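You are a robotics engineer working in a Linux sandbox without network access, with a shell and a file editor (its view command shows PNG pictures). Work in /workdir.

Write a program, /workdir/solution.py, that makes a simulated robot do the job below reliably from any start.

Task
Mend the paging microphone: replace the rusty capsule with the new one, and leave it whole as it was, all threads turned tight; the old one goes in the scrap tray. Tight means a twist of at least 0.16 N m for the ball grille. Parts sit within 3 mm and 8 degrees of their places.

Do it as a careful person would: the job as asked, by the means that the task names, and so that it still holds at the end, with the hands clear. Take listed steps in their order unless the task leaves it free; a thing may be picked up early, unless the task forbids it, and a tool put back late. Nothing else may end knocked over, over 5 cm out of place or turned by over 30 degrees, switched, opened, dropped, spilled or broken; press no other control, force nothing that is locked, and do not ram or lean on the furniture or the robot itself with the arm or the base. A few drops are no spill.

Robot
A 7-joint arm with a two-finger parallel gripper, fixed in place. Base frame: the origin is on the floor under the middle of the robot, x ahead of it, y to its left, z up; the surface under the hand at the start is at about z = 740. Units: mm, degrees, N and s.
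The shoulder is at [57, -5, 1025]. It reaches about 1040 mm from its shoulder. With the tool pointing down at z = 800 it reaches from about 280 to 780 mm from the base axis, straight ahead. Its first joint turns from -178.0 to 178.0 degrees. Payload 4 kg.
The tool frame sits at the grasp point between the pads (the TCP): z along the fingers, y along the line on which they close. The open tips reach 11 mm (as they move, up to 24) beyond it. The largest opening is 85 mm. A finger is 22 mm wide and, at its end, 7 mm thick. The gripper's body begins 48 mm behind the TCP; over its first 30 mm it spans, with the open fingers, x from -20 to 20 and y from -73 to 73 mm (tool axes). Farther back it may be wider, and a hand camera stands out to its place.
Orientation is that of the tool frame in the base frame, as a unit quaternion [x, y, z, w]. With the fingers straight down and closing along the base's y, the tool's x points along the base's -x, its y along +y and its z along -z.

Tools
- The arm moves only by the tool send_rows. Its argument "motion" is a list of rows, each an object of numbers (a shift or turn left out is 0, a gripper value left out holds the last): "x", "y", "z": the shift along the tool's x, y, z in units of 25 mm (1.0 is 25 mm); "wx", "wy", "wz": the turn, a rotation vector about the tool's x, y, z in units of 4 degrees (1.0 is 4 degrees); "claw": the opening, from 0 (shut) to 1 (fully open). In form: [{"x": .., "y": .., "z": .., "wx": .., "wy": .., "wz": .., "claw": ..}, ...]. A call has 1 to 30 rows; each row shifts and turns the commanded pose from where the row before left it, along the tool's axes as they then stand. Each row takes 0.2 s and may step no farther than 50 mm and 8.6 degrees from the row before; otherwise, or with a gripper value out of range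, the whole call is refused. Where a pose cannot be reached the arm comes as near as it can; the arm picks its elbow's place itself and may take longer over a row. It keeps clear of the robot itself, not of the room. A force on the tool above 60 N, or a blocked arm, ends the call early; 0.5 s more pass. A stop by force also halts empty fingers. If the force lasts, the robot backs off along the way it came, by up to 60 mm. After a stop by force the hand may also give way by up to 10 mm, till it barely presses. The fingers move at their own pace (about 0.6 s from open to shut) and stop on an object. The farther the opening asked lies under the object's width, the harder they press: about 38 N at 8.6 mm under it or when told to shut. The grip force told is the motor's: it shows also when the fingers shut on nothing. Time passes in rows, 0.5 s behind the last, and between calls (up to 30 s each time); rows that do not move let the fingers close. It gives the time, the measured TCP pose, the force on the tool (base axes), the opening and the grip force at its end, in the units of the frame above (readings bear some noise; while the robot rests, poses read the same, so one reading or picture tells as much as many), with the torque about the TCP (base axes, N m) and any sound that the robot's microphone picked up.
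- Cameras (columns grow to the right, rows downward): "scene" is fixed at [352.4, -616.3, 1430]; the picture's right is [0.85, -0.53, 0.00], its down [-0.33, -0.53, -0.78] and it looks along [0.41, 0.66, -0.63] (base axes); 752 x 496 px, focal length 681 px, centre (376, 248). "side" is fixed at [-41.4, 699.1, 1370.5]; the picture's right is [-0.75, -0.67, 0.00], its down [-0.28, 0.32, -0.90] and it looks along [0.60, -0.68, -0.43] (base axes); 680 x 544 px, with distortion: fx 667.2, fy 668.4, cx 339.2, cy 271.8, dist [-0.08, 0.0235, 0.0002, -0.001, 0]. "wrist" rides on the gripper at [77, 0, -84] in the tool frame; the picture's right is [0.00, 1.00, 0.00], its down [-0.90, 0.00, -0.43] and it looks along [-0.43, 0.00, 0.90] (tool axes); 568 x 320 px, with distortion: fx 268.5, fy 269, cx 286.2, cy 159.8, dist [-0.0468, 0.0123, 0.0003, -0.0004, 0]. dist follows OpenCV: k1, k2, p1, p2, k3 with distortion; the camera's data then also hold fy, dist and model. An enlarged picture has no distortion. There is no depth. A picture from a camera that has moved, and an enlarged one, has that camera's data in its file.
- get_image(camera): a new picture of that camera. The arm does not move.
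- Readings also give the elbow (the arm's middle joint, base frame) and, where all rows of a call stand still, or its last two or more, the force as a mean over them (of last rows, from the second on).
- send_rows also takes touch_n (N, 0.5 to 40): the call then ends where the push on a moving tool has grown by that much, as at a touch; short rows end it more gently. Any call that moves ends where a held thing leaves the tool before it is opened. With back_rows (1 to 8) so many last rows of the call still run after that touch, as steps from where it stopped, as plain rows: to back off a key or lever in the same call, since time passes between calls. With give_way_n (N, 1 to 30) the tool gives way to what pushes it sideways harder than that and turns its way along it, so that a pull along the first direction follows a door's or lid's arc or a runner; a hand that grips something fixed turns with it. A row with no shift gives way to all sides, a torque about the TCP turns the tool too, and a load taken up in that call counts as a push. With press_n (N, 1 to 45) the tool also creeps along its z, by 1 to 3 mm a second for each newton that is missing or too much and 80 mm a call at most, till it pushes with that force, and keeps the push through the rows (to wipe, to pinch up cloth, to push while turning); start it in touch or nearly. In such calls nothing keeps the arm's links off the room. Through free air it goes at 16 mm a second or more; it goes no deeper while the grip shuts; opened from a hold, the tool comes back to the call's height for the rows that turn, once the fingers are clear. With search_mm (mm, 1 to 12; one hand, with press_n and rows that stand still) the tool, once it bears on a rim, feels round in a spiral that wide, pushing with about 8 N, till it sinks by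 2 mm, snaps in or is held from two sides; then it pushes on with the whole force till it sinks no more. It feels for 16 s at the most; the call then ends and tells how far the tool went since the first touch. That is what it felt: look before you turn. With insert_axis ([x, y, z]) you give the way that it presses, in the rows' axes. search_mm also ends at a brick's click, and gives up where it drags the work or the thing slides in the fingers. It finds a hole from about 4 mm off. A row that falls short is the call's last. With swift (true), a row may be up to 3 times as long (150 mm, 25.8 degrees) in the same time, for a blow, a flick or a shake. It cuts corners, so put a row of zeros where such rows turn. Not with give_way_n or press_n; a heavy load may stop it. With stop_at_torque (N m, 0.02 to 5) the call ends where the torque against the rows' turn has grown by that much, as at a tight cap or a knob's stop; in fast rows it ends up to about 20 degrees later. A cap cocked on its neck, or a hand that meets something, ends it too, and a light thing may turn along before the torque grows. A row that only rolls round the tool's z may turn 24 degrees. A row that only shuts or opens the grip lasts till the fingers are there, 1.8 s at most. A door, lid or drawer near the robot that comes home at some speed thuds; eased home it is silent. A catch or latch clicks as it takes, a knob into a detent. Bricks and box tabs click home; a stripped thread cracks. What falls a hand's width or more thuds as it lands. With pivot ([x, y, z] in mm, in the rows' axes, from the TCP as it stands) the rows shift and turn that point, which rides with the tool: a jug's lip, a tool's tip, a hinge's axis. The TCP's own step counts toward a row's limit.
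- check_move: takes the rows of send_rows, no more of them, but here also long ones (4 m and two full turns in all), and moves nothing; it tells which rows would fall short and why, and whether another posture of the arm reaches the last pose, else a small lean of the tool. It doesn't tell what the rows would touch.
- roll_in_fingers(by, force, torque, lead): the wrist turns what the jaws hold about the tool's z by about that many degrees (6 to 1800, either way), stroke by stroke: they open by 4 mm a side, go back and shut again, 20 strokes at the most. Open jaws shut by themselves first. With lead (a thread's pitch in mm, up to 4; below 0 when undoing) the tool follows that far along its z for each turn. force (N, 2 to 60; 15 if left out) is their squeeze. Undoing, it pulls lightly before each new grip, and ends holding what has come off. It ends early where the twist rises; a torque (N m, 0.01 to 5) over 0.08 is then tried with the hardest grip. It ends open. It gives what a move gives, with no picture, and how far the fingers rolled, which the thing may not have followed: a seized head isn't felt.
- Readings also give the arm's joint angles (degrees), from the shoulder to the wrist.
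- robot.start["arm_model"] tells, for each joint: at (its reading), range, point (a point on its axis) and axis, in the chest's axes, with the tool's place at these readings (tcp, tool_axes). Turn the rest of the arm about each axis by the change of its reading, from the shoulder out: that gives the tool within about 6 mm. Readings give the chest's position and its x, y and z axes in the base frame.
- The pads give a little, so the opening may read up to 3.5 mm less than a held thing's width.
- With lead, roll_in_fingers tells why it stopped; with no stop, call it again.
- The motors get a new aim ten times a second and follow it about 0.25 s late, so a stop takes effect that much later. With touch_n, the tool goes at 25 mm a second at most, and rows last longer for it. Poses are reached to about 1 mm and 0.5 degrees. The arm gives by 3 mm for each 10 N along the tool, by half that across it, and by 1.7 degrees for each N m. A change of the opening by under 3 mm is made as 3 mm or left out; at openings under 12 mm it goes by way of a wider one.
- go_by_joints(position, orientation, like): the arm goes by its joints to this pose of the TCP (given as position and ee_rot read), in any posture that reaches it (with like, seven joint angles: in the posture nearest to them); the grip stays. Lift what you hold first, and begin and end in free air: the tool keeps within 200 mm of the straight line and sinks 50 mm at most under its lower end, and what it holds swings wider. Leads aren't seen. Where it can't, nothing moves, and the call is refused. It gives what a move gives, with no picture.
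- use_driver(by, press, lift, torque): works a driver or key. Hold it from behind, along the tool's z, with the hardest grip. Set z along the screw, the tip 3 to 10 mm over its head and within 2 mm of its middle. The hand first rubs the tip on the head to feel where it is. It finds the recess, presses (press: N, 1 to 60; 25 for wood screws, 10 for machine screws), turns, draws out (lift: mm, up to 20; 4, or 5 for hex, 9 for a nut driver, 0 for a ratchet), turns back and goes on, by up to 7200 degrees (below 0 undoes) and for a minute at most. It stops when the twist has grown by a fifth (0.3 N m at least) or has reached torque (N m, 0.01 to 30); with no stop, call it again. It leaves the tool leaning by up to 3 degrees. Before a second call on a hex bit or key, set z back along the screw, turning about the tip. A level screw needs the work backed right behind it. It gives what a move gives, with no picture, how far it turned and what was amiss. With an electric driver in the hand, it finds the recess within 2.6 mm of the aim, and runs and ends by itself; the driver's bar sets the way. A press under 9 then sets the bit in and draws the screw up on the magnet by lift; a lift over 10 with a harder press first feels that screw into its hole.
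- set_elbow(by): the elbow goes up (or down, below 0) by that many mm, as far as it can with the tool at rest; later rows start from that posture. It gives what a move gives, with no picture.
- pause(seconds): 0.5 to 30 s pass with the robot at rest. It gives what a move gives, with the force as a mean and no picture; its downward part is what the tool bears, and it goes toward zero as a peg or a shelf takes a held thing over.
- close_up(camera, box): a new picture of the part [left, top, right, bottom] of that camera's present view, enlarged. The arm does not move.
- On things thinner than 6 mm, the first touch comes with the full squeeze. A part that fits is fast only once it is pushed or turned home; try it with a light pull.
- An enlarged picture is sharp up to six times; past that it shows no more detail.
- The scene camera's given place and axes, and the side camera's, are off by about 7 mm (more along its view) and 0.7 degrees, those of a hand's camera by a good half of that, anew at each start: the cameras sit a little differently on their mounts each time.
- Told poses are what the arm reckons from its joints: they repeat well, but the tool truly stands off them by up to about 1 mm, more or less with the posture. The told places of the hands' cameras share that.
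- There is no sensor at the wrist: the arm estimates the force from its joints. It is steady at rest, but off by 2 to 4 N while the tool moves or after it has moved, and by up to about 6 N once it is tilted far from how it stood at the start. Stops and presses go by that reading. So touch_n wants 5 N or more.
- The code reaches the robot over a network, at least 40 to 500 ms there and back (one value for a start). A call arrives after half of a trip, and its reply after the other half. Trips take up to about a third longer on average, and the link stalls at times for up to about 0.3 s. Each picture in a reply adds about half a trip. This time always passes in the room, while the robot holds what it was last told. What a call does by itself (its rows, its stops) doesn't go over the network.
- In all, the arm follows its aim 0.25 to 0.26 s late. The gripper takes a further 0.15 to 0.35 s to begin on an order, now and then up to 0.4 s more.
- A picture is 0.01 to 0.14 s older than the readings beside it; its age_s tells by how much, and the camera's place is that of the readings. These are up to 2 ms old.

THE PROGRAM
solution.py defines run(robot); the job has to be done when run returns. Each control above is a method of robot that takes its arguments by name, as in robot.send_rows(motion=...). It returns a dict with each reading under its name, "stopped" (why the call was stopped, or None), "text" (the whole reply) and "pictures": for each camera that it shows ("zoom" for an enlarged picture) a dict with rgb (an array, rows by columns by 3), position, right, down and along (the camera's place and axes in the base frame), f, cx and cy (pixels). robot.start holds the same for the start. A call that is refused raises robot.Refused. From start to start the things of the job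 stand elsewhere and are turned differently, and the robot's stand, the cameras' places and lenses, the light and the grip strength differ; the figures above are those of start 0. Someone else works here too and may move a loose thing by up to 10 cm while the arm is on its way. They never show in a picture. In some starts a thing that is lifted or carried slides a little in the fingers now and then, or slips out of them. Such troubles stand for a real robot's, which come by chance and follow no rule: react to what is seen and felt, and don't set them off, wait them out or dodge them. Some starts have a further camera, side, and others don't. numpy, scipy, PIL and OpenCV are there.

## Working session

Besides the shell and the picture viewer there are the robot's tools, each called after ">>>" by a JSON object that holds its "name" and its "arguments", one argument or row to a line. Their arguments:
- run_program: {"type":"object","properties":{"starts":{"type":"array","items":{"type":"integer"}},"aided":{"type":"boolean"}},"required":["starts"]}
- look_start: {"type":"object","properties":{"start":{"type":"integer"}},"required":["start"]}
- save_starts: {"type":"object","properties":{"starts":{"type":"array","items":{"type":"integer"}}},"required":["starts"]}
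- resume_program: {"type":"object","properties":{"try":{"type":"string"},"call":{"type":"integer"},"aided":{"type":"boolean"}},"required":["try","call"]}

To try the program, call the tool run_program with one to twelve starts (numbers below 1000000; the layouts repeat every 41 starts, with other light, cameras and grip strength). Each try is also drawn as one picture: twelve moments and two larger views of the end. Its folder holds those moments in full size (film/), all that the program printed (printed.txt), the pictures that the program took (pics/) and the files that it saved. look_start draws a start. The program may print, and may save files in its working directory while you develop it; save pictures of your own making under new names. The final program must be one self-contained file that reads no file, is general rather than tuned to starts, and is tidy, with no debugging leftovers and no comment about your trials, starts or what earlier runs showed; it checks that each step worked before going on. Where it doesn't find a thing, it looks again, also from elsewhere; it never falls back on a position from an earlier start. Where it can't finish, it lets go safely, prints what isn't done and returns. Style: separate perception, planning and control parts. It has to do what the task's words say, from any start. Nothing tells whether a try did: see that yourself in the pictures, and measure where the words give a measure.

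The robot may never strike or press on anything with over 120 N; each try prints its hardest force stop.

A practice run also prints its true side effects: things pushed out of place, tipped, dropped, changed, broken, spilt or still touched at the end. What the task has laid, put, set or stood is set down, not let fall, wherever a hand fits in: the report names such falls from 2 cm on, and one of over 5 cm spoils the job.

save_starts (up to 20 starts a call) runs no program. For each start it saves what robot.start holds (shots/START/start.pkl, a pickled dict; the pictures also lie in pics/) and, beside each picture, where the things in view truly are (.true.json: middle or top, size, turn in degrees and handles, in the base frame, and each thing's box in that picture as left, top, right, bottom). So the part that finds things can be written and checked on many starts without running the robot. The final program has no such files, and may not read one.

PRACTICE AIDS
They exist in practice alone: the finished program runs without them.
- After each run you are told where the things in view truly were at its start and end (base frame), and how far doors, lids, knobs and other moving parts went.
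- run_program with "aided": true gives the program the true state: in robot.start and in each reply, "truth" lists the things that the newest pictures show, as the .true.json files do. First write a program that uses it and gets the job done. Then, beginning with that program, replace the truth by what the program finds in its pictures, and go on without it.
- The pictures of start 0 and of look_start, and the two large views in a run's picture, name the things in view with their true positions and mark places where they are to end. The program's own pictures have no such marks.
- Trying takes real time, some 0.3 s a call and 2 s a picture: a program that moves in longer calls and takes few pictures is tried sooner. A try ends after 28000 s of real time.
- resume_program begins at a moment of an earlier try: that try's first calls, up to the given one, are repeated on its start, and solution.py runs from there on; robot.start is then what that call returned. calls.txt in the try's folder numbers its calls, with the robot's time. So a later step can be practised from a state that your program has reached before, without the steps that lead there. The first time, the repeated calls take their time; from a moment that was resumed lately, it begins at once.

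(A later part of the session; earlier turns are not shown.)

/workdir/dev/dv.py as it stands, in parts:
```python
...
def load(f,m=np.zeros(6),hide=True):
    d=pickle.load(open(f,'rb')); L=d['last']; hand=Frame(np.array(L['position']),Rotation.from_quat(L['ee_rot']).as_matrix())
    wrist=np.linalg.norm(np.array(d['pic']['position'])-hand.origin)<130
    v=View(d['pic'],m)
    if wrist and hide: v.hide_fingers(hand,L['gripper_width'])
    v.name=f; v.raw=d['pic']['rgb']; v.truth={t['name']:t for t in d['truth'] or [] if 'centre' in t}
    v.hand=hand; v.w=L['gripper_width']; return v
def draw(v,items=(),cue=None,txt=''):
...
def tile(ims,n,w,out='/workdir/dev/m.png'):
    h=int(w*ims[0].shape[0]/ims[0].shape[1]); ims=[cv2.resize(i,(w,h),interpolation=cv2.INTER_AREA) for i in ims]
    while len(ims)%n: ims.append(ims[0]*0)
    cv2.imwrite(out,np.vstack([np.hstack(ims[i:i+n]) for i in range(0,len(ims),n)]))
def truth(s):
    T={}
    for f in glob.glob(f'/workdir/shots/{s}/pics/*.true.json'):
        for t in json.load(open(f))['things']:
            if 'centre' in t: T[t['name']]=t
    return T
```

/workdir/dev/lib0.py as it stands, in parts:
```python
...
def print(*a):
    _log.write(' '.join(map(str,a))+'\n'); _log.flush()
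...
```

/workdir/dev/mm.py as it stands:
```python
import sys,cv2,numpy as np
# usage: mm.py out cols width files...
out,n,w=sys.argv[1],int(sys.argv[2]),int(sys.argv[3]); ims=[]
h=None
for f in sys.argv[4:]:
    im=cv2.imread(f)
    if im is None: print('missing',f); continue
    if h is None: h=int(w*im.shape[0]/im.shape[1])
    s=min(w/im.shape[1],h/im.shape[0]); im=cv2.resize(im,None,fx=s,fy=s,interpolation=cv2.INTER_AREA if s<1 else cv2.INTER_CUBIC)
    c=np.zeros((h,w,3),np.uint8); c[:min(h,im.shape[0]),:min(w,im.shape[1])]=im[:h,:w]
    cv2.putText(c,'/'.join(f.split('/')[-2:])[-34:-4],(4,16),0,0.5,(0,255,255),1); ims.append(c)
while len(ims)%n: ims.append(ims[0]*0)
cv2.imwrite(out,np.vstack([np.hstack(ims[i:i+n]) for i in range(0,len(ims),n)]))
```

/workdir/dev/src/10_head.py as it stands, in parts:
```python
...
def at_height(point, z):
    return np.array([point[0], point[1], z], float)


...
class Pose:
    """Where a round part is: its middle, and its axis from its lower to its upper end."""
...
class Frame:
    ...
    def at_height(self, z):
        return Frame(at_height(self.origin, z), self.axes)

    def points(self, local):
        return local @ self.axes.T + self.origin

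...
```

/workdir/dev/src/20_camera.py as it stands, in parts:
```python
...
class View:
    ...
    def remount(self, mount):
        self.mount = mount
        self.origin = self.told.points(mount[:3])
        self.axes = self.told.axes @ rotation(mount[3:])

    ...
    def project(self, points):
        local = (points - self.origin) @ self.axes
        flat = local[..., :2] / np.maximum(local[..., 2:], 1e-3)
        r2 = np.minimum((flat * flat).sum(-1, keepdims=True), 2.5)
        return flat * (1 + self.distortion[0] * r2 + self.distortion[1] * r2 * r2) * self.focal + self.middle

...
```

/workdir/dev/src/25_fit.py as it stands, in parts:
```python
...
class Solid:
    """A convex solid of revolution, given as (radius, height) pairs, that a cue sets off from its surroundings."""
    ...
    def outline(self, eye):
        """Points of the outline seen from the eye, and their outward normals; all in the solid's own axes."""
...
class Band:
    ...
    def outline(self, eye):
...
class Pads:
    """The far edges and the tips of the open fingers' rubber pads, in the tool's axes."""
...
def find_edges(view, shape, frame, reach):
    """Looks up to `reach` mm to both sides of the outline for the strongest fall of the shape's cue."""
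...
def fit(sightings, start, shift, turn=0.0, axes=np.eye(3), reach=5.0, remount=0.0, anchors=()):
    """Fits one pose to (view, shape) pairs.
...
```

>>> {"name": "run_program", "arguments": {
  "starts": [0,3,7,13,25,30],
  "aided": true
}}

```text
start 0: the program ran to its end; ended at 278 s after 199 calls; force stops 0; side effects: none; picture: runs/012_start0/film.png
truly, at the start (base frame, mm): new capsule middle [696.0, -209.0, 759.0], turned 106.0 degrees; ball grille middle [685.0, -120.0, 863.0], turned -90.0 degrees; scrap tray top [690.0, 50.0, 753.0], turned -90.0 degrees; scrap tray middle [690.0, 50.0, 760.0], turned -90.0 degrees; paging microphone middle [685.0, -120.0, 797.0], turned -90.0 degrees; microphone board middle [730.0, -120.0, 744.0], turned -90.0 degrees
truly, at the end (base frame, mm): foam liner middle [533.0, -171.0, 754.0], turned -97.0 degrees; new capsule middle [697.0, -209.0, 759.0], turned 21.0 degrees; ball grille middle [535.0, -48.0, 764.0], turned -113.0 degrees; rusty capsule middle [690.0, 49.0, 768.0], turned -74.0 degrees; scrap tray top [690.0, 50.0, 753.0], turned -90.0 degrees; capsule holder middle [690.0, -270.0, 754.0], turned -90.0 degrees; paging microphone middle [685.0, -120.0, 797.0], turned -90.0 degrees; microphone board middle [730.0, -120.0, 744.0], turned -90.0 degrees; scrap tray middle [690.0, 50.0, 760.0], turned -90.0 degrees; microphone leaflet middle [1014.0, -115.0, 873.0], turned -90.0 degrees

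start 3: the program ran to its end; ended at 247 s after 184 calls; force stops 0; side effects: none; picture: runs/012_start3/film.png
truly, at the start (base frame, mm): new capsule middle [690.0, -320.0, 769.0], turned -90.0 degrees; ball grille middle [685.0, -170.0, 863.0], turned -90.0 degrees; scrap tray top [690.0, 0.0, 753.0], turned -90.0 degrees
truly, at the end (base frame, mm): foam liner middle [535.0, -222.0, 754.0], turned -100.0 degrees; new capsule middle [690.0, -320.0, 769.0], turned -90.0 degrees; ball grille middle [535.0, -100.0, 764.0], turned -117.0 degrees; rusty capsule middle [689.0, -1.0, 768.0], turned -75.0 degrees; scrap tray top [690.0, 0.0, 753.0], turned -90.0 degrees; capsule holder middle [690.0, -320.0, 754.0], turned -90.0 degrees; paging microphone middle [685.0, -170.0, 797.0], turned -90.0 degrees; microphone board middle [730.0, -170.0, 744.0], turned -90.0 degrees; microphone leaflet middle [979.0, -163.0, 873.0], turned -93.0 degrees; scrap tray middle [690.0, 0.0, 760.0], turned -90.0 degrees; laundry tub middle [935.0, -663.0, 780.0], turned -90.0 degrees; blue t-shirt middle [945.0, -664.0, 800.0], its own corners (two of the hem, then the upper outer ends) [[855.0, -638.0, 746.0], [903.0, -655.0, 745.0], [839.0, -686.0, 760.0], [872.0, -703.0, 745.0]], the middle of its top edge [979.0, -682.0, 842.0], 9% lying open

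start 7: the program ran to its end; ended at 258 s after 191 calls; force stops 0; side effects: none; picture: runs/012_start7/film.png
truly, at the start (base frame, mm): new capsule middle [613.0, -342.0, 759.0], turned 94.0 degrees; ball grille middle [585.0, -120.0, 863.0], turned -90.0 degrees; scrap tray top [590.0, 50.0, 753.0], turned -90.0 degrees; paging microphone middle [585.0, -120.0, 797.0], turned -90.0 degrees; capsule holder middle [590.0, -270.0, 754.0], turned -90.0 degrees; microphone board middle [630.0, -120.0, 744.0], turned -90.0 degrees; scrap tray middle [590.0, 50.0, 760.0], turned -90.0 degrees
truly, at the end (base frame, mm): foam liner middle [435.0, -171.0, 754.0], turned -101.0 degrees; new capsule middle [612.0, -342.0, 759.0], turned 180.0 degrees; ball grille middle [435.0, -49.0, 764.0], turned -113.0 degrees; rusty capsule middle [592.0, 51.0, 768.0], turned -71.0 degrees; scrap tray top [590.0, 50.0, 753.0], turned -90.0 degrees; capsule holder middle [590.0, -270.0, 754.0], turned -90.0 degrees; paging microphone middle [585.0, -120.0, 797.0], turned -90.0 degrees; microphone board middle [630.0, -120.0, 744.0], turned -90.0 degrees; microphone leaflet middle [896.0, -131.0, 873.0], turned -95.0 degrees; laundry tub middle [835.0, -613.0, 780.0], turned -90.0 degrees; blue t-shirt middle [845.0, -614.0, 800.0], its own corners (two of the hem, then the upper outer ends) [[755.0, -588.0, 746.0], [803.0, -605.0, 745.0], [739.0, -636.0, 760.0], [772.0, -653.0, 745.0]], the middle of its top edge [879.0, -632.0, 842.0], 9% lying open; scrap tray middle [590.0, 50.0, 760.0], turned -90.0 degrees

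start 13: the program ran to its end; ended at 286 s after 206 calls; force stops 0; side effects: none; picture: runs/012_start13/film.png
truly, at the start (base frame, mm): new capsule middle [688.0, -416.0, 759.0], turned -134.0 degrees; ball grille middle [685.0, -220.0, 863.0], turned -90.0 degrees; scrap tray top [690.0, -50.0, 753.0], turned -90.0 degrees; scrap tray middle [690.0, -50.0, 760.0], turned -90.0 degrees; paging microphone middle [685.0, -220.0, 797.0], turned -90.0 degrees
truly, at the end (base frame, mm): foam liner middle [536.0, -271.0, 754.0], turned -106.0 degrees; new capsule middle [689.0, -417.0, 759.0], turned -37.0 degrees; ball grille middle [533.0, -149.0, 764.0], turned -122.0 degrees; rusty capsule middle [690.0, -51.0, 768.0], turned -75.0 degrees; scrap tray top [690.0, -50.0, 753.0], turned -90.0 degrees; capsule holder middle [690.0, -370.0, 754.0], turned -90.0 degrees; paging microphone middle [685.0, -220.0, 797.0], turned -90.0 degrees; microphone board middle [730.0, -220.0, 744.0], turned -90.0 degrees; microphone leaflet middle [970.0, -193.0, 873.0], turned -90.0 degrees; scrap tray middle [690.0, -50.0, 760.0], turned -90.0 degrees; laundry tub middle [935.0, -713.0, 780.0], turned -90.0 degrees; blue t-shirt middle [945.0, -714.0, 800.0], its own corners (two of the hem, then the upper outer ends) [[855.0, -689.0, 746.0], [902.0, -705.0, 745.0], [839.0, -736.0, 760.0], [872.0, -753.0, 745.0]], the middle of its top edge [978.0, -733.0, 842.0], 9% lying open

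start 25: the program ran to its end; ended at 294 s after 200 calls; force stops 0; side effects: none; picture: runs/012_start25/film.png
truly, at the start (base frame, mm): new capsule middle [650.0, -358.0, 759.0], turned -116.0 degrees; ball grille middle [635.0, -170.0, 863.0], turned -90.0 degrees; scrap tray top [640.0, 0.0, 753.0], turned -90.0 degrees; scrap tray middle [640.0, 0.0, 760.0], turned -90.0 degrees
truly, at the end (base frame, mm): foam liner middle [485.0, -220.0, 754.0], turned -101.0 degrees; new capsule middle [650.0, -358.0, 759.0], turned -116.0 degrees; ball grille middle [485.0, -100.0, 764.0], turned -119.0 degrees; rusty capsule middle [640.0, 1.0, 768.0], turned -73.0 degrees; scrap tray top [640.0, 0.0, 753.0], turned -90.0 degrees; capsule holder middle [640.0, -319.0, 754.0], turned -90.0 degrees; paging microphone middle [635.0, -170.0, 797.0], turned -90.0 degrees; microphone board middle [680.0, -170.0, 744.0], turned -90.0 degrees; microphone leaflet middle [952.0, -203.0, 873.0], turned -86.0 degrees; scrap tray middle [640.0, 0.0, 760.0], turned -90.0 degrees; laundry tub middle [885.0, -663.0, 780.0], turned -90.0 degrees; blue t-shirt middle [895.0, -664.0, 800.0], its own corners (two of the hem, then the upper outer ends) [[805.0, -638.0, 746.0], [853.0, -655.0, 745.0], [789.0, -686.0, 760.0], [822.0, -703.0, 745.0]], the middle of its top edge [929.0, -682.0, 842.0], 9% lying open

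start 30: the program ran to its end; ended at 264 s after 192 calls; force stops 0; side effects: none; picture: runs/012_start30/film.png
truly, at the start (base frame, mm): new capsule middle [536.0, -260.0, 759.0], turned -87.0 degrees; ball grille middle [535.0, -170.0, 863.0], turned -90.0 degrees; scrap tray top [540.0, 0.0, 753.0], turned -90.0 degrees; scrap tray middle [540.0, 0.0, 760.0], turned -90.0 degrees; paging microphone middle [535.0, -170.0, 797.0], turned -90.0 degrees; microphone board middle [580.0, -170.0, 744.0], turned -90.0 degrees
truly, at the end (base frame, mm): foam liner middle [385.0, -221.0, 754.0], turned -105.0 degrees; new capsule middle [537.0, -260.0, 759.0], turned -4.0 degrees; ball grille middle [385.0, -101.0, 764.0], turned -123.0 degrees; rusty capsule middle [540.0, 0.0, 768.0], turned -70.0 degrees; scrap tray top [540.0, 0.0, 753.0], turned -90.0 degrees; capsule holder middle [540.0, -320.0, 754.0], turned -90.0 degrees; paging microphone middle [535.0, -170.0, 797.0], turned -90.0 degrees; microphone board middle [580.0, -170.0, 744.0], turned -90.0 degrees; scrap tray middle [540.0, 0.0, 760.0], turned -90.0 degrees; microphone leaflet middle [844.0, -170.0, 873.0], turned -90.0 degrees
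```

```bash
cd /workdir && grep -h -E "^settle|after desc" runs/012_start{0,7}/log.txt | paste - - - | cut -c1-200; tail -5 runs/012_start0/log.txt | cut -c1-900; sed -n 20,60p runs/012_start13/log.txt | cut -c1-220; grep -c pop runs/012_*/log.txt
```

```text
settle [0.1 0.  0.5] [-0.5  0.7  0.5]	settle [-0.1  0.3  0.2] [-0.1  0.3  0.2]	settle [ 0.4 -0.1  0.4] [0.8 0.  1.3]
settle [ 0.8 -0.2 -2.2] [ 0.2 -0.2  0. ]	after descent [  0.2  -0.1 868.5]	settle [ 0.   0.5 -1.1] [0.  0.6 0.2]
settle [ 0.1 -0.5  0.3] [ 0.7  0.3 -0.8]	settle [ 0.5 -0.1  0.7] [-0.1  0.8  0.8]	settle [ 0.1 -0.2 -0.4] [ 0.1 -0.2 -0.4]
settle [-0.8  0.4  0.2] [-0.8  0.  -0.1]	settle [ 0.   0.  -0.4] [ 0.   0.  -0.4]	settle [0.2 0.4 0.1] [0.2 0.4 0.1]
settle [-0.3 -0.5 -0.1] [-0.1 -0.4  0.1]	settle [-0.4  0.8  0.2] [ 0.  -0.4 -0.3]	settle [-0.2  0.3 -0.5] [-0.2  0.  -0.2]
settle [-0.2 -0.4  0.8] [-0.1 -0.4 -0.2]	settle [-0.1  0.5 -0.3] [ 0.9 -0.1  0.7]	settle [-0.3  0.2 -0.7] [0.5 0.2 0.9]
after descent [  0.7   0.3 874.5]	settle [ 0.1 -0.1 -0.8] [ 0.9 -0.1 -0.3]	settle [ 0.3  0.5 -0.9] [-0.2  0.4 -0.1]
settle [0.9 0.1 1.4] [0.2 0.6 0.1]	settle [-0.1  0.3 -1.7] [ 0.8 -0.2  0. ]	settle [ 0.4 -1.   0.5] [ 0.1  0.4 -0.6]
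settle [ 0.5 -1.1 -0.4] [-0.1  0.3 -0.5]	settle [ 0.2  0.5 -0.9] [-0.1  0.2 -0.8]	settle [-0.4 -0.1 -0.8] [ 0.   0.2 -0.1]
settle [-0.1  0.  -0.6] [ 0.4  0.6 -0.3]	settle [0.2 0.7 1. ] [-0.5  0.4 -0.7]	settle [-0.5 -0.4 -0.1] [-0.1  0.1  0.3]
settle [-0.1  0.4  0.2] [-0.1  0.4  0.2]	settle [-0.2  0.6  0.1] [-0.1 -0.4  0. ]	settle [-0.6  0.5  0.2] [ 0.3 -0.4  0. ]
after descent [ -0.1  -0.8 867.2]	settle [-0.3  0.  -1.1] [-0.8 -0.2 -0.7]	settle [-0.1  0.6 -0.1] [-0.1 -0.3 -0.2]
settle [-0.5 -0.2  1.1] [-0.4 -0.3  0. ]	settle [-0.6  0.4 -0.3] [-0.2 -0.1 -0.5]	settle [0.1 0.1 0. ] [0.1 0.1 0. ]
settle [-1.1  0.4 -0.3] [-0.1 -0.6 -0.4]	settle [ 0.1 -0.3  0. ] [ 0.1 -0.3  0. ]	settle [ 0.  -0.3 -0.1] [ 0.  -0.3 -0.1]
settle [-0.7  0.3  0.6] [-0.5 -0.3  0. ]	settle [-0.1 -0.2  0.5] [ 0.1 -0.2 -0.2]	settle [0.1 0.  0.1] [0.1 0.  0.1]
settle [ 0.3 -0.3 -0.3] [ 0.2 -0.4 -0.1]	settle [ 0.2 -0.1  0.7] [ 0.5  0.5 -0.1]	after descent [  0.    0.4 874.8]
settle [-0.4  0.3 -0.9] [-0.4  0.7  0.1]	settle [-1.   0.4 -0.2] [0.6 0.  0. ]	settle [ 0.2  0.1 -0.3] [ 0.2  0.1 -0.3]
settle [-0.2 -0.1  0.1] [-0.2 -0.1  0.1]	settle [-0.7 -0.5 -0.2] [ 1.  -0.4  0.3]	settle [ 0.  -0.6 -0.1] [0.5 0.  0.5]
settle [ 0.3 -0.4  1. ] [ 0.1  0.4 -0.1]	settle [ 0.2 -0.2 -0.3] [ 0.2 -0.2 -0.3]	settle [ 0.  -0.1  0.7] [ 1.  -0.3  0.6]
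settle [-0.6  0.5 -0.6] [-0.2 -0.7 -0.9]		
  [197] pic wrist [244, 121, 331, 208]
  [198] check_move every row is in reach
dict_keys(['stopped', 'text', 'every row is in reach', 'truth', 'pictures']) {'stopped': None, 'text': 'every row is in reach', 'every row is in reach': '', 'truth': [{'name': 'foam liner', 'centre': [533.0, -171.0, 754.0], 'size': [27.0, 27.0, 29.0], 'yaw': -97.0, 'tilt': 0, 'foot_top_z': [740.0, 769.0]}, {'name': 'new capsule', 'centre': [697.0, -209.0, 759.0], 'size': [20.0, 20.0, 31.0], 'yaw': 21.0, 'tilt': 90, 'foot_top_z': [748.0, 770.0]}, {'name': 'ball grille', 'centre': [535.0, -48.0, 764.0], 'size': [52.0, 52.0, 48.0], 'yaw': -113.0, 'tilt': 0, 'foot_top_z': [740.0, 788.0]}, {'name': 'scrap tray', 'top': [690.0, 50.0, 753.0], 'size': [104.0, 79.0], 'yaw': -90.0}, {'name': 'capsule holder', 'centre': [690.0, -270.0, 754.0], 'size': [44.0, 44.0, 11.0], 'yaw': -90.0, 'tilt': 0, 'foot_top_z': [749.0, 760.0]}, {'name': 'paging microphone', 'centre': [685.0, -120.0, 797.0], 'size': [
  [199] check_move would fall short: row 2, 3, 4, 5 (row 2: joint 4 at its end (1 is at the shoulder); short by 48.0 mm and 9.0 degrees; no clear posture reaches the last pose from here)
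dict_keys(['stopped', 'text', 'would fall short', 'truth', 'pictures']) {'stopped': None, 'text': 'would fall short: row 2, 3, 4, 5 (row 2: joint 4 at its end (1 is at the shoulder); short by 48.0 mm and 9.0 degrees; no clear posture reaches the last pose from here)', 'would fall short': 'row 2, 3, 4, 5 (row 2: joint 4 at its end (1 is at the shoulder); short by 48.0 mm and 9.0 degrees; no clear posture reaches the last pose from here)', 'truth': [{'name': 'foam liner', 'centre': [533.0, -171.0, 754.0], 'size': [27.0, 27.0, 29.0], 'yaw': -97.0, 'tilt': 0, 'foot_top_z': [740.0, 769.0]}, {'name': 'new capsule', 'centre': [697.0, -209.0, 759.0], 'size': [20.0, 20.0, 31.0], 'yaw': 21.0, 'tilt': 90, 'foot_top_z': [748.0, 770.0]}, {'name': 'ball grille', 'centre': [535.0, -48.0, 764.0], 'size': [52.0, 52.0, 48.0], 'yaw': -113.0, 'tilt': 0, 'foot_top_z': [740.0, 788.0]}, {'name': 'scrap tray', 
settle [-0.1 -0.3 -0.4] [-0.6  0.1  0.1]
  [18] pic wrist 
  [19] pic wrist [221, 55, 350, 183]
  [20] n30  t 36.8 p [684.7, -219.0, 911.2] tw-106 le0 F [-0.4, -0.7, 0.8] Tz 0.04 w 85.2 0.1 q [-18, 56, 4, 41, -3, 83, -104] 
  [21] n6  t 38.7 p [685.0, -219.1, 906.3] tw-150 le0 F [-1.4, -0.4, 0.4] Tz 0.02 w 85.2 0.2 q [-16, 56, 12, 41, -11, 83, -146] 
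  [22] n1  t 39.6 p [684.5, -220.4, 904.3] tw-150 le0 F [-1.4, -0.3, 1.0] Tz 0.01 w 85.2 0.0 q [-16, 57, 12, 41, -10, 83, -146] 
  [23] n1  t 40.5 p [685.7, -220.7, 906.0] tw-150 le0 F [-0.8, -0.1, -0.7] Tz 0.0 w 85.2 0.0 q [-16, 56, 12, 42, -10, 82, -146] 
  [24] n1  t 41.4 p [684.4, -220.1, 904.4] tw-150 le0 F [1.4, -0.2, -1.2] Tz -0.02 w 85.2 0.0 q [-16, 57, 12, 41, -10, 83, -146] 
settle [0.  0.9 1.3] [-0.6 -0.1 -0.6]
  [25] n4  t 42.9 p [683.9, -219.5, 866.9] tw-150 le0 F [-0.1, -0.4, 0.7] Tz 0.01 w 85.2 0.0 q [-16, 58, 12, 46, -11, 78, -145] 
after descent [ -1.1   0.5 866.9]
  [26] n1 claw0.0  t 44.9 p [684.2, -220.4, 867.9] tw-150 le0 F [-0.03, -0.14, 0.85] Tz 0.0 w 50.8 28.1 q [-15, 58, 12, 46, -11, 78, -145] 
  [27] n14 roll-300  t 50.5 p [684.3, -218.8, 868.7] tw150 le0 F [-2.0, 2.4, 1.2] Tz -0.08 w 50.1 27.5 q [-36, 68, -61, 44, 54, 88, 129] 
  [28] n4 {'touch_n': 6} t 52.2 p [684.2, -218.9, 868.7] tw150 le0 F [-0.2, 0.1, 1.1] Tz -0.02 w 50.1 26.8 q [-36, 68, -61, 44, 54, 88, 130] stopped in row 4: the force on the tool changed by as much as was asked; th
  [29] n1 claw66.0  t 53.5 p [684.3, -220.2, 869.1] tw150 le0 F [-0.59, -0.16, 0.89] Tz -0.06 w 66.0 0.1 q [-36, 68, -61, 44, 54, 88, 129] 
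  [30] n14 roll300  t 59.1 p [684.3, -220.0, 868.8] tw-150 le0 F [0.3, -0.9, 0.4] Tz 0.01 w 66.0 0.0 q [-1, 66, 62, 47, -54, 89, -128] 
  [31] n1  t 60.0 p [684.8, -219.9, 868.4] tw-150 le0 F [0.2, -0.7, -0.1] Tz 0.03 w 66.0 0.1 q [-1, 66, 62, 46, -54, 89, -128] 
  [32] n1 claw0.0  t 61.8 p [685.0, -219.7, 869.2] tw-150 le0 F [0.4, -0.63, -0.12] Tz 0.03 w 50.1 28.5 q [-1, 66, 62, 46, -54, 89, -128] 
  [33] n14 roll-300  t 67.6 p [685.0, -219.9, 870.2] tw150 le0 F [0.0, 0.7, -0.4] Tz -0.12 w 50.1 28.5 q [-33, 64, -46, 44, 40, 83, 134] 
  [34] n4 {'touch_n': 6} t 69.1 p [685.0, -219.9, 870.2] tw150 le0 F [-0.5, 0.7, -1.3] Tz -0.1 w 50.1 28.4 q [-33, 64, -46, 44, 40, 83, 134] stopped in row 4: the force on the tool changed by as much as was asked; th
  [35] n1 claw66.0  t 70.3 p [685.1, -220.0, 870.4] tw150 le0 F [-0.33, 0.5, -0.1] Tz -0.1 w 66.0 0.1 q [-33, 64, -46, 44, 40, 83, 134] 
  [36] n14 roll300  t 75.9 p [685.1, -218.9, 870.8] tw-150 le0 F [0.7, 0.6, -0.2] Tz -0.07 w 66.0 0.1 q [-5, 62, 46, 46, -39, 84, -133] 
  [37] n1  t 76.8 p [685.2, -220.5, 869.2] tw-150 le0 F [-0.4, 0.8, 0.2] Tz -0.02 w 66.0 0.2 q [-5, 62, 46, 46, -39, 84, -133] 
  [38] n1  t 77.7 p [685.0, -220.7, 869.2] tw-150 le0 F [-0.2, 0.6, 0.7] Tz -0.01 w 66.0 0.1 q [-5, 62, 46, 46, -40, 83, -133] 
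  [39] n1  t 78.7 p [684.9, -220.2, 870.1] tw-150 le0 F [1.1, 0.0, -0.1] Tz -0.01 w 66.0 0.0 q [-4, 61, 46, 47, -39, 82, -133] 
  [40] n1 claw0.0  t 80.7 p [685.1, -220.1, 869.8] tw-150 le0 F [-0.13, -0.51, -0.57] Tz -0.03 w 50.1 28.7 q [-4, 61, 46, 47, -39, 82, -133] 
  [41] n14 roll-300  t 86.2 p [684.9, -220.0, 870.7] tw150 le0 F [-0.2, 0.5, -0.4] Tz 0.01 w 50.1 28.5 q [-34, 66, -53, 44, 47, 85, 131] 
  [42] n4 {'touch_n': 6} t 87.5 p [685.0, -220.0, 870.8] tw150 le0 F [-0.2, 0.5, -0.1] Tz -0.01 w 50.1 28.2 q [-34, 66, -53, 44, 47, 85, 131] stopped in row 4: the force on the tool changed by as much as was asked; th
  [43] n1 claw66.0  t 88.8 p [685.0, -219.9, 871.0] tw150 le1 F [-0.03, 0.76, -0.9] Tz -0.07 w 66.0 0.1 q [-34, 66, -52, 44, 47, 85, 131] 
  [44] n14 roll300  t 94.3 p [685.6, -219.5, 871.6] tw-150 le0 F [0.0, -0.4, 0.1] Tz -0.03 w 66.0 0.1 q [-4, 62, 49, 46, -42, 84, -132] 
  [45] n1  t 95.2 p [683.8, -219.9, 869.9] tw-150 le0 F [-0.4, -0.8, 0.5] Tz -0.03 w 66.0 0.1 q [-4, 62, 49, 47, -42, 84, -132] 
  [46] n1  t 96.0 p [685.4, -220.6, 870.0] tw-150 le0 F [-0.2, 0.4, -0.1] Tz 0.05 w 66.0 0.0 q [-4, 62, 48, 47, -42, 84, -132] 
  [47] n1  t 96.9 p [684.5, -220.1, 870.5] tw-150 le0 F [0.1, 0.3, -0.5] Tz -0.06 w 66.0 0.0 q [-5, 62, 48, 46, -42, 85, -132] 
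  [48] n1 claw0.0  t 98.9 p [684.6, -219.9, 871.0] tw-150 le0 F [-0.3, 0.61, -0.26] Tz -0.06 w 50.1 28.6 q [-5, 62, 48, 46, -42, 85, -132] 
  [49] n14 roll-300  t 104.4 p [684.8, -220.2, 872.4] tw150 le0 F [0.1, 0.4, 0.3] Tz -0.05 w 50.1 28.6 q [-35, 67, -58, 43, 51, 87, 131] 
  [50] n4 {'touch_n': 6} t 105.9 p [685.0, -219.7, 878.8] tw150 le0 F [-0.5, 0.4, -1.0] Tz -0.08 w 50.1 28.6 q [-35, 67, -58, 42, 51, 88, 131] 
  [51] n7 {'give_way_n': 2} t 108.0 p [685.8, -219.9, 933.8] tw150 le0 F [-1.5, -0.2, -1.3] Tz -0.04 w 50.1 28.9 q [-32, 64, -57, 35, 49, 95, 134] 
  [52] n20  t 112.7 p [534.9, -150.2, 934.8] tw0 le0 F [0.4, -0.9, 0.1] Tz -0.09 w 50.1 28.5 q [-38, 35, -34, 85, 21, 66, -17] 
  [53] n7  t 114.8 p [533.9, -149.6, 780.5] tw-0 le0 F [0.7, 0.1, 1.3] Tz 0.02 w 50.1 28.8 q [-34, 48, -27, 94, 28, 45, -23] 
  [54] n7 {'touch_n': 5} t 116.5 p [534.2, -149.2, 769.4] tw-0 le0 F [0.2, -0.4, 2.4] Tz 0.01 w 50.1 28.6 q [-34, 49, -26, 95, 29, 44, -24] stopped in row 5: the force on the tool changed by as much as was asked; th
  [55] n1 claw85.0  t 118.1 p [534.1, -149.2, 769.4] tw-0 le0 F [0.24, -0.5, 2.09] Tz 0.02 w 84.8 0.2 q [-34, 49, -26, 95, 29, 44, -24] 
runs/012_start0/log.txt:1
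runs/012_start13/log.txt:1
runs/012_start25/log.txt:1
runs/012_start3/log.txt:1
runs/012_start30/log.txt:1
runs/012_start7/log.txt:1
```

```bash
cd /workdir && grep -h -o "the commanded pose now lies.*" runs/*/*.txt | sort -u | tail -2; ls runs/012_start0/*.pkl | xargs -n1 basename | tr '\n' ' '; cat > dev/t4.py <<'EOF'
exec(open('/workdir/dev/dv.py').read())
from scipy.optimize import least_squares
S=(0,3,7,13,25,30)
def L(s,tag): return [load(f,hide=False) for f in sorted(glob.glob(f'runs/012_start{s}/p[0-9][0-9][0-9]{tag}.pkl'))]
def shapes(g):
    global DX,DY,DT
    DX,DY,DT=g[:3]
    return Solid(((g[3],0),(g[3],g[4])),darkness,0.06), Solid(((g[5],-14.5),(g[5],g[6]),(g[7],14.5)),yellowness,0.06)
g=np.array([0,-0.5,0,60,12,13.5,12,11.5,0.])
data={}
for s in S:
    cal=L(s,'cal')+L(s,'calz')+L(s,'survey'); fw=L(s,'foam'); fz=L(s,'foamz'); c=at_height(cal[0].truth['ball grille']['centre'],749)
    BASE,FOAM=shapes(g)
    f=fit([(v,BASE) for v in cal],Pose(c),(10,10,0),remount=(4,4,6,.4,.4,.4),reach=10,anchors=[(v,Pads(v.w),v.hand) for v in cal[:3]])
    for v in fw+fz: v.remount(f.mount)
    b2=fit([(v,BASE) for v in fw],f.pose,(5,5,0)); fo=fit([(v,FOAM) for v in fz],Pose(at_height(c,860.5)),(5,5,3))
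    data[s]=dict(cal=cal,fw=fw,fz=fz,x=np.r_[f.mount,f.pose.centre[:2],b2.pose.centre[:2],fo.pose.centre[:2],0.],c=c)
def groups(d,x,g):
    BASE,FOAM=shapes(g); dz=x[12]
    for v in d['cal']+d['fw']+d['fz']: v.remount(x[:6])
    return ([(v,BASE,Pose(np.r_[x[6:8],749+dz]).frame) for v in d['cal']]+[(v,BASE,Pose(np.r_[x[8:10],749+dz]).frame) for v in d['fw']]
      +[(v,FOAM,Pose(np.r_[x[10:12],860.5+dz+g[8]]).frame) for v in d['fz']]+[(v,Pads(v.w),v.hand) for v in d['cal'][:3]+d['fw'][:3]])
def resid(items,E):
    out=[]
    for (v,sh,F),e in zip(items,E):
        P,N=sh.outline((v.origin-F.origin)@F.axes); P=F.points(P); N=N@F.axes.T; u=v.project(P); n=(v.project(P+0.1*N)-u)/0.1; n/=(n*n).sum(1)[:,None]
        k=np.linalg.norm(e.pixels[:,None]-u[None],axis=2).argmin(1); out.append(((u[k]-e.pixels)*n[k]).sum(1))
    return out
for it,reach in enumerate((2,1.2,1.2)):
    H=np.diag([1e-3]*8+[1.]); b=np.zeros(9); b[8]=g[8]; store=[]
    for s,d in data.items():
        x=d['x']; E=[find_edges(*i,reach) for i in groups(d,x,g)]
        R=lambda x,g: np.concatenate(resid(groups(d,x,g),E)); r=R(x,g)
        J=np.column_stack([(R(x+0.05*e,g)-r)/0.05 for e in np.eye(13)]); G=np.column_stack([(R(x,g+0.05*e)-r)/0.05 for e in np.eye(9)])
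        w=1/(1+(r/(reach/2))**2)**2; pr=np.diag(np.r_[1/16,1/16,1/36,6,6,6,np.zeros(6),1.]); A=J.T@(J*w[:,None])+pr; B=J.T@(G*w[:,None]); rx=J.T@(w*r)+pr@x
        H+=G.T@(G*w[:,None])-B.T@np.linalg.solve(A,B); b+=G.T@(w*r)-B.T@np.linalg.solve(A,rx); store.append((A,B,rx))
    dg=-np.linalg.solve(H,b); g=g+dg
    for (s,d),(A,B,rx) in zip(data.items(),store): d['x']=d['x']-np.linalg.solve(A,rx+B@dg)
    print('g',g)
for s,d in data.items():
    x=d['x']; items=groups(d,x,g); E=[find_edges(*i,1.2) for i in items]; r=resid(items,E)
    print(s,x[:6],x[6:12]-np.tile(d['c'][:2],3),round(x[12],2),'mad',np.array([np.median(abs(q)) if len(q) else 9 for q in r]))
pickle.dump({s:d['x'] for s,d in data.items()},open('dev/mounts.pkl','wb'))
tile([draw(v,[(sh,F)]) for v,sh,F in [items[k] for k in (6,7,9,16,18,19,25,28,29)]],3,640)
EOF
time python3 dev/t4.py
```

```text
the commanded pose now lies on the ro
the commanded pose now lies on the row's line, as far along as the tool got [] []
p002survey.pkl p007cal.pkl p008calz.pkl p010cal.pkl p011calz.pkl p017cal.pkl p018calz.pkl p059gpark.pkl p060gparkz.pkl p065gpark.pkl p066gparkz.pkl p072gpark.pkl p073gparkz.pkl p076foam.pkl p077foamz.pkl p082foam.pkl p083foamz.pkl p085foam.pkl p086foamz.pkl p088foam.pkl p089foamz.pkl p092foam.pkl p093foamz.pkl p097foam.pkl p098foamz.pkl p101foam.pkl p102foamz.pkl p105foam.pkl p106foamz.pkl p111foam.pkl p112foamz.pkl p121fhandz.pkl p131fpark.pkl p132fparkz.pkl p136fpark.pkl p137fparkz.pkl p143fpark.pkl p144fparkz.pkl p150rusty.pkl p151rustyz.pkl p161tray.pkl p167socket.pkl p168socketz.pkl p170capw.pkl p175cap.pkl p176capz.pkl p181cap.pkl p182capz.pkl p186cap.pkl p187capz.pkl p192capz.pkl p197capz.pkl g [ 1.56 -0.72 -1.24 59.93 12.67 13.56 11.43 11.55 -2.01]
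g [ 2.27 -0.92 -1.88 59.96 13.11 13.61 11.34 11.56 -1.82]
g [ 2.95 -1.16 -2.38 59.97 13.2  13.61 11.33 11.57 -1.79]
0 [-1.03 -7.11 -2.06  0.1  -0.02 -0.3 ] [-0.76  0.21 -1.01 -0.11 -0.9  -0.36] 0.66 mad [0.19 0.14 0.18 0.16 0.15 0.11 0.17 0.17 0.16 0.21 0.15 0.14 0.14 0.13 0.13 0.24 0.08 0.19 0.24 0.3  0.08 0.16 0.08 0.07 0.27 0.06 0.61 0.77 0.74 1.   0.63]
3 [-1.14  0.94  2.53  0.06  0.04 -0.44] [-0.65  1.   -0.54  0.42 -0.31 -0.56] 0.83 mad [0.13 0.11 0.13 0.08 0.12 0.12 0.13 0.16 0.07 0.31 0.05 0.09 0.11 0.08 0.1  0.1  0.08 0.09 0.27 0.05 0.13 0.21 0.08 0.09 0.07 0.7  0.22 0.35 0.28 0.23 0.12]
7 [ 1.67 -3.55  5.17  0.05  0.08  0.01] [-0.47 -0.17 -0.34 -0.42 -0.35 -0.46] 0.46 mad [0.15 0.18 0.1  0.17 0.16 0.06 0.12 0.13 0.08 0.15 0.19 0.18 0.11 0.34 0.14 0.11 0.1  0.1  0.13 0.09 0.06 0.1  0.17 0.09 0.1  1.01 0.71 0.37 0.1  0.26 0.11]
13 [ 0.14 -0.   10.01 -0.41 -0.01 -0.26] [ 0.58  1.19  0.13  1.17 -0.    0.9 ] 1.12 mad [0.1  0.11 0.08 0.09 0.07 0.08 0.1  0.11 0.12 0.24 0.09 0.07 0.1  0.1  0.06 0.15 0.03 0.1  0.21 0.04 0.08 0.08 0.19 0.08 0.13 0.5  0.57 0.33 0.09 0.2  0.1 ]
25 [-2.74 -5.65  5.54  0.17 -0.23 -0.2 ] [ 0.03  0.86 -0.27  0.56 -0.08  0.48] 1.02 mad [0.48 0.15 0.19 0.2  0.13 0.11 0.15 0.12 0.1  0.09 0.13 0.07 0.13 0.15 0.13 0.17 0.13 0.16 0.1  0.13 0.06 0.13 0.1  0.1  0.14 0.61 0.43 0.43 0.26 0.22 0.22]
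30 [-2.15  3.16  1.64  0.15 -0.21 -0.13] [-0.4   0.64 -0.33  0.55 -0.39  0.52] 0.66 mad [0.09 0.11 0.09 0.08 0.05 0.07 0.11 0.1  0.13 0.14 0.09 0.09 0.13 0.12 0.11 0.16 0.08 0.11 0.04 0.12 0.11 0.06 0.06 0.07 0.17 0.41 1.08 0.46 0.26 0.49 0.65]
real	0m16.002s
user	0m14.769s
sys	0m1.015s
```

View /workdir/dev/m.png

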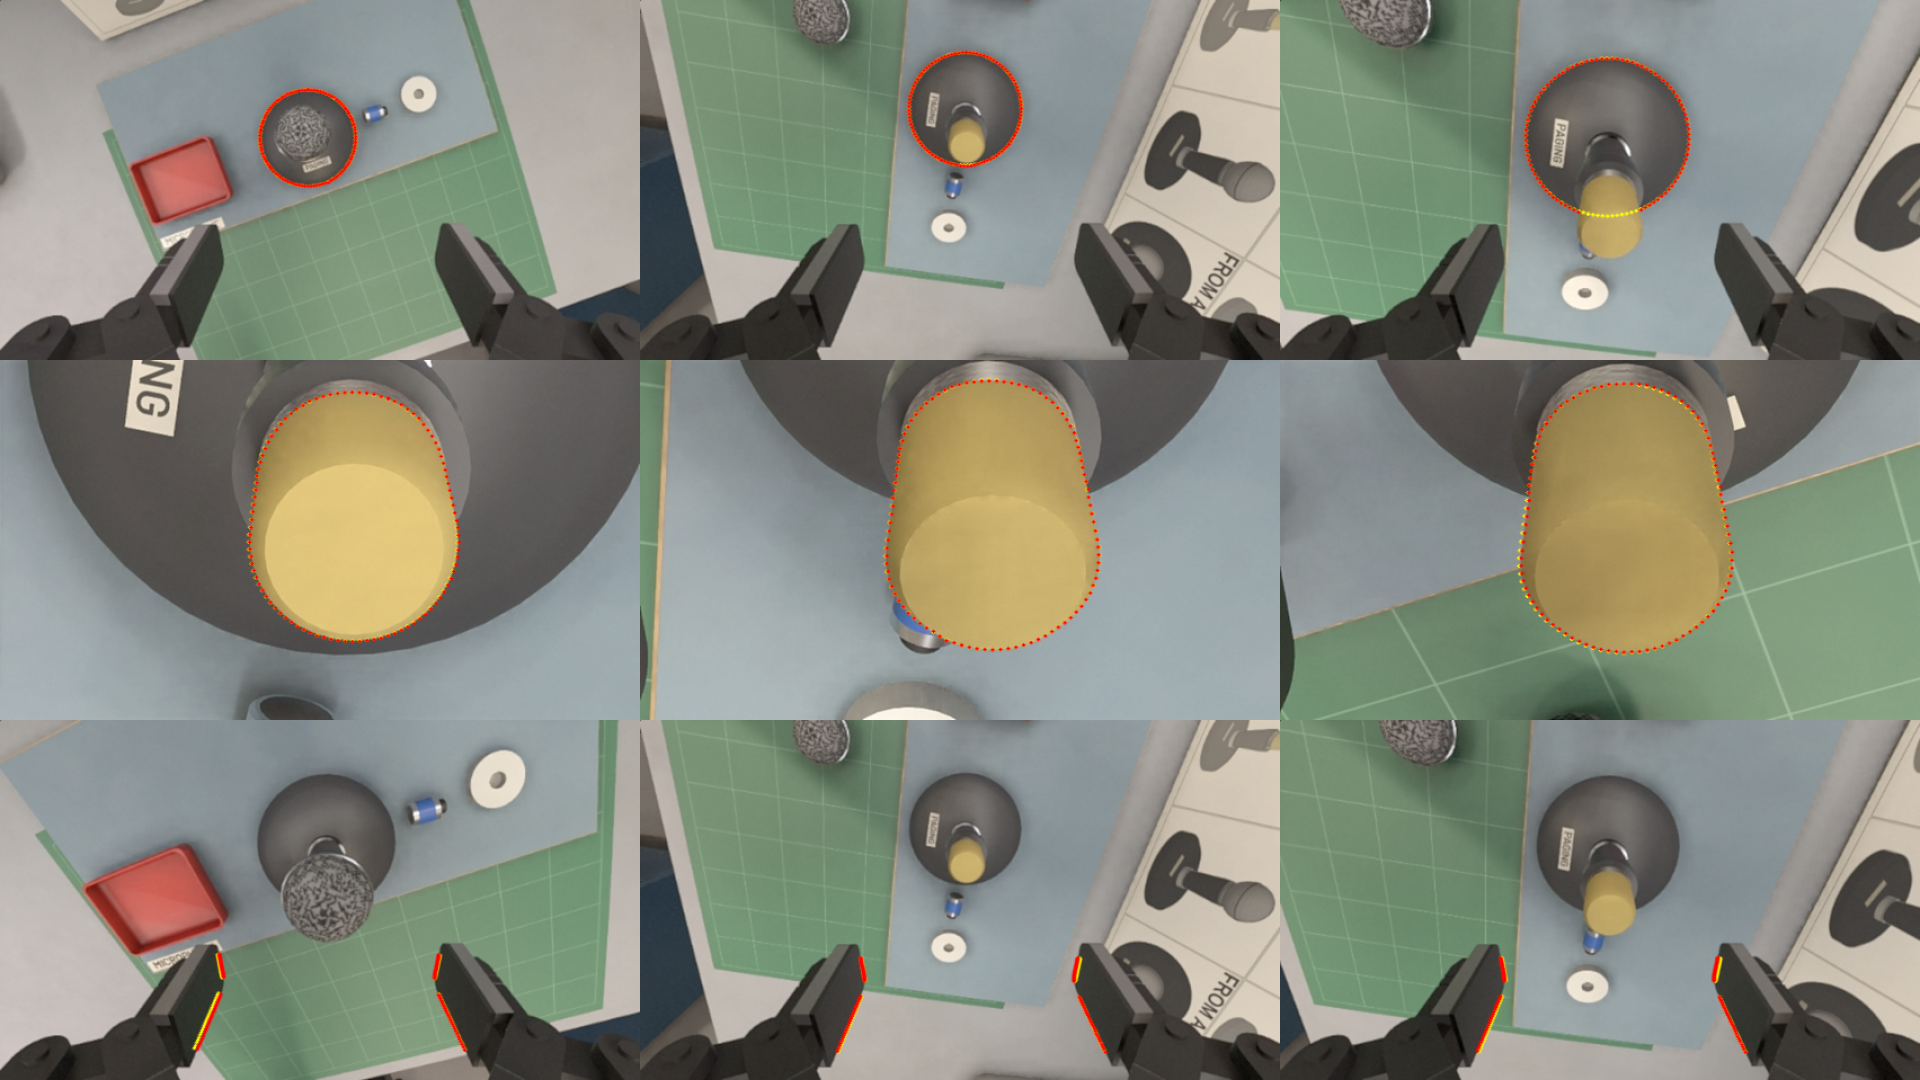

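```bash
cd /workdir && python3 - <<'EOF'
s=open('dev/t4.py').read()
s=s.replace("Solid(((g[3],0),(g[3],g[4]))","Solid(((g[3],g[0]),(g[3],g[4]))").replace("+[(v,Pads(v.w),v.hand) for v in d['cal'][:3]+d['fw'][:3]]","").replace(",anchors=[(v,Pads(v.w),v.hand) for v in cal[:3]]","")
s=s.replace("H=np.diag([1e-3]*8+[1.])","H=np.diag([1e-3]*8+[1e4])").replace("np.zeros(6),1.]","np.zeros(6),100.]").replace("(2,1.2,1.2)","(2,1.5,1.2,1.2)").replace("(6,7,9,16,18,19,25,28,29)","(6,7,9,16,18,19)")
s+='''
BASE,FOAM=shapes(g)
def near(v,m,P):
    # where a point at tool position P (mount m0) is put by mount m, on the same tool z
    v.remount(x[:6]); d=(v.hand.points(P)-v.origin)@v.axes; v.remount(m); r=v.axes@d; o=v.origin
    r=r@v.hand.axes; o=(o-v.hand.origin)@v.hand.axes; return (o+r*(P[2]-o[2])/r[2]-P)[:2]
for s,d in data.items():
    x=d['x']
    for name,vs in (('cal',d['cal'][:6]),('cal+survey',d['cal']),('wide',d['cal'][:3]+d['cal'][6:]),('fw',d['fw'])):
        for v in vs: v.remount(np.zeros(6))
        f=fit([(v,BASE) for v in vs],Pose(d['c']),(10,10,0),remount=(4,4,6,.4,.4,.4),reach=10)
        print(s,name,f.mount-x[:6],*[near(d['cal'][0],f.mount,np.array([0,0,z])) for z in (15,60,150)])
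'''
open('dev/t4.py','w').write(s)
EOF
time python3 dev/t4.py
```

```text
g [ 5.9  -0.5   0.   59.83 14.46 13.48 11.51 11.26 -0.  ]
g [ 6.39 -0.5   0.   59.91 14.66 13.55 11.35 11.4  -0.  ]
g [ 6.41 -0.5   0.   59.93 14.66 13.56 11.31 11.43 -0.  ]
g [ 6.42 -0.5   0.   59.94 14.66 13.56 11.31 11.44 -0.  ]
0 [-0.64 -6.32 -2.33  0.18 -0.17  0.23] [-0.77  0.24 -0.99 -0.1  -0.87 -0.36] 0.0 mad [0.13 0.14 0.16 0.09 0.13 0.1  0.08 0.13 0.18 0.18 0.14 0.1  0.1  0.09 0.1  0.2  0.08 0.34 0.07 0.17 0.11 0.15 0.09 0.09 0.16]
3 [-1.07  1.64  2.37  0.15 -0.01 -0.24] [-0.65  1.   -0.54  0.41 -0.3  -0.56] -0.01 mad [0.15 0.08 0.12 0.07 0.1  0.09 0.15 0.18 0.06 0.29 0.07 0.07 0.09 0.08 0.08 0.06 0.08 0.08 0.17 0.05 0.11 0.22 0.08 0.07 0.1 ]
7 [ 1.87 -2.63  4.66  0.14  0.    0.25] [-0.5  -0.15 -0.33 -0.42 -0.35 -0.47] -0.01 mad [0.16 0.22 0.12 0.15 0.11 0.11 0.1  0.18 0.08 0.1  0.15 0.12 0.1  0.28 0.14 0.1  0.11 0.08 0.14 0.04 0.04 0.12 0.17 0.1  0.05]
13 [ 0.24  0.33  9.84 -0.38 -0.04 -0.21] [ 0.56  1.21  0.13  1.16 -0.    0.89] 0.0 mad [0.07 0.09 0.07 0.08 0.07 0.05 0.07 0.1  0.1  0.28 0.07 0.06 0.1  0.09 0.06 0.14 0.04 0.11 0.16 0.07 0.08 0.1  0.18 0.05 0.14]
25 [-2.55 -5.21  5.38  0.2  -0.27 -0.17] [-0.01  0.89 -0.26  0.55 -0.08  0.48] 0.01 mad [0.54 0.09 0.18 0.16 0.06 0.1  0.1  0.12 0.12 0.09 0.11 0.1  0.12 0.13 0.16 0.19 0.11 0.16 0.08 0.12 0.08 0.12 0.12 0.12 0.11]
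30 [-1.94  3.86  1.22  0.22 -0.3   0.15] [-0.4   0.66 -0.33  0.55 -0.39  0.51] -0.01 mad [0.08 0.09 0.08 0.07 0.06 0.06 0.08 0.1  0.11 0.16 0.06 0.09 0.11 0.09 0.09 0.13 0.08 0.11 0.06 0.09 0.09 0.06 0.06 0.09 0.08]
0 cal [-0.41  0.79 -0.11  0.13  0.12 -0.24] [-0.65  0.  ] [-0.48  0.01] [-0.22  0.02]
0 cal+survey [ 0.25  0.53 -0.15  0.08 -0.02 -0.23] [-0.49  0.36] [-0.37  0.27] [-0.19  0.09]
0 wide [ 0.36  0.64 -0.13  0.08 -0.04 -0.23] [-0.6   0.41] [-0.46  0.31] [-0.27  0.11]
0 fw [-0.76 -0.03  0.08  0.01  0.17 -0.17] [ 0.1  -0.29] [ 0.09 -0.23] [ 0.09 -0.1 ]
3 cal [ 0.05 -0.53 -0.23 -0.14 -0.04  0.22] [ 0.21 -0.14] [ 0.13 -0.1 ] [-0.07 -0.02]
3 cal+survey [-0.41  0.56 -0.15  0.09  0.05  0.24] [-0.5  -0.42] [-0.38 -0.3 ] [-0.2  -0.07]
3 wide [-0.55  0.69 -0.22  0.11  0.06  0.27] [-0.62 -0.53] [-0.46 -0.4 ] [-0.24 -0.13]
3 fw [ 0.33 -0.07  0.   -0.02 -0.11  0.21] [ 0.03 -0.01] [ 0.   -0.02] [-0.04 -0.05]
7 cal [-0.2   0.08 -0.09 -0.    0.07 -0.25] [-0.14  0.07] [-0.1   0.04] [-0.07 -0.03]
7 cal+survey [ 0.02  0.6  -0.06  0.11  0.02 -0.24] [-0.48  0.18] [-0.35  0.12] [-0.14 -0.  ]
7 wide [-0.21  0.78 -0.01  0.13  0.06 -0.23] [-0.62  0.03] [-0.47 -0.  ] [-0.22 -0.07]
7 fw [-0.27  0.04 -0.03  0.    0.1  -0.23] [-0.06  0.05] [-0.04  0.05] [-0.03  0.04]
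13 cal [-0.36  1.41  0.16  0.3   0.03  0.21] [-0.93 -0.39] [-0.67 -0.29] [-0.18 -0.09]
13 cal+survey [-0.37  0.05 -0.01  0.    0.04  0.15] [-0.06 -0.35] [-0.05 -0.26] [-0.04 -0.09]
13 wide [-0.33  0.03 -0.06 -0.    0.03  0.16] [-0.06 -0.33] [-0.04 -0.24] [-0.03 -0.08]
13 fw [ 0.45 -0.01  0.04 -0.   -0.12  0.15] [0.04 0.15] [0.02 0.13] [0.01 0.07]
25 cal [-0.66  0.2   0.04  0.06  0.1   0.13] [-0.1  -0.53] [-0.07 -0.41] [ 0.01 -0.19]
25 cal+survey [-0.44 -0.38 -0.06 -0.07  0.05  0.11] [ 0.24 -0.39] [ 0.18 -0.31] [ 0.06 -0.16]
25 wide [-0.38 -0.79 -0.31 -0.15  0.04  0.12] [ 0.46 -0.35] [ 0.38 -0.29] [ 0.17 -0.16]
25 fw [ 0.03  0.17  0.1   0.04 -0.    0.06] [-0.09 -0.  ] [-0.09  0.02] [-0.05  0.06]
30 cal [-0.74 -1.35 -0.27 -0.3   0.18 -0.18] [ 0.81 -0.3 ] [ 0.59 -0.23] [ 0.13 -0.09]
30 cal+survey [-0.1   0.19 -0.07  0.03  0.03 -0.08] [-0.15 -0.01] [-0.1  -0.02] [-0.03 -0.04]
30 wide [-0.14  0.11 -0.04  0.02  0.03 -0.08] [-0.08 -0.04] [-0.05 -0.05] [-0.01 -0.06]
30 fw [-0.31 -0.48  0.07 -0.09  0.11 -0.22] [ 0.37 -0.  ] [0.26 0.  ] [0.09 0.01]
real	0m16.687s
user	0m16.361s
sys	0m0.520s
```

```bash
cd /workdir && python3 dev/mm.py dev/m.png 5 390 runs/012_start{0,3,7,13,25,30}/p*capz.pkl 2>/dev/null; cat > dev/t5.py <<'EOF'
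exec(open('/workdir/dev/dv.py').read())
tile([draw(load(f),txt=f[9:-4]) for s in (0,3,7,13,25,30) for f in sorted(glob.glob(f'runs/012_start{s}/p*capz.pkl'))],5,390)
EOF
python3 dev/t5.py
```

```text
missing runs/012_start0/p176capz.pkl
missing runs/012_start0/p182capz.pkl
missing runs/012_start0/p187capz.pkl
missing runs/012_start0/p192capz.pkl
missing runs/012_start0/p197capz.pkl
missing runs/012_start3/p165capz.pkl
missing runs/012_start3/p169capz.pkl
missing runs/012_start3/p172capz.pkl
missing runs/012_start3/p177capz.pkl
missing runs/012_start3/p182capz.pkl
missing runs/012_start7/p170capz.pkl
missing runs/012_start7/p176capz.pkl
missing runs/012_start7/p179capz.pkl
missing runs/012_start7/p184capz.pkl
missing runs/012_start7/p189capz.pkl
missing runs/012_start13/p182capz.pkl
missing runs/012_start13/p188capz.pkl
missing runs/012_start13/p194capz.pkl
missing runs/012_start13/p199capz.pkl
missing runs/012_start13/p204capz.pkl
missing runs/012_start25/p183capz.pkl
missing runs/012_start25/p187capz.pkl
missing runs/012_start25/p190capz.pkl
missing runs/012_start25/p193capz.pkl
missing runs/012_start25/p198capz.pkl
missing runs/012_start30/p171capz.pkl
missing runs/012_start30/p177capz.pkl
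missing runs/012_start30/p183capz.pkl
missing runs/012_start30/p185capz.pkl
missing runs/012_start30/p190capz.pkl
```

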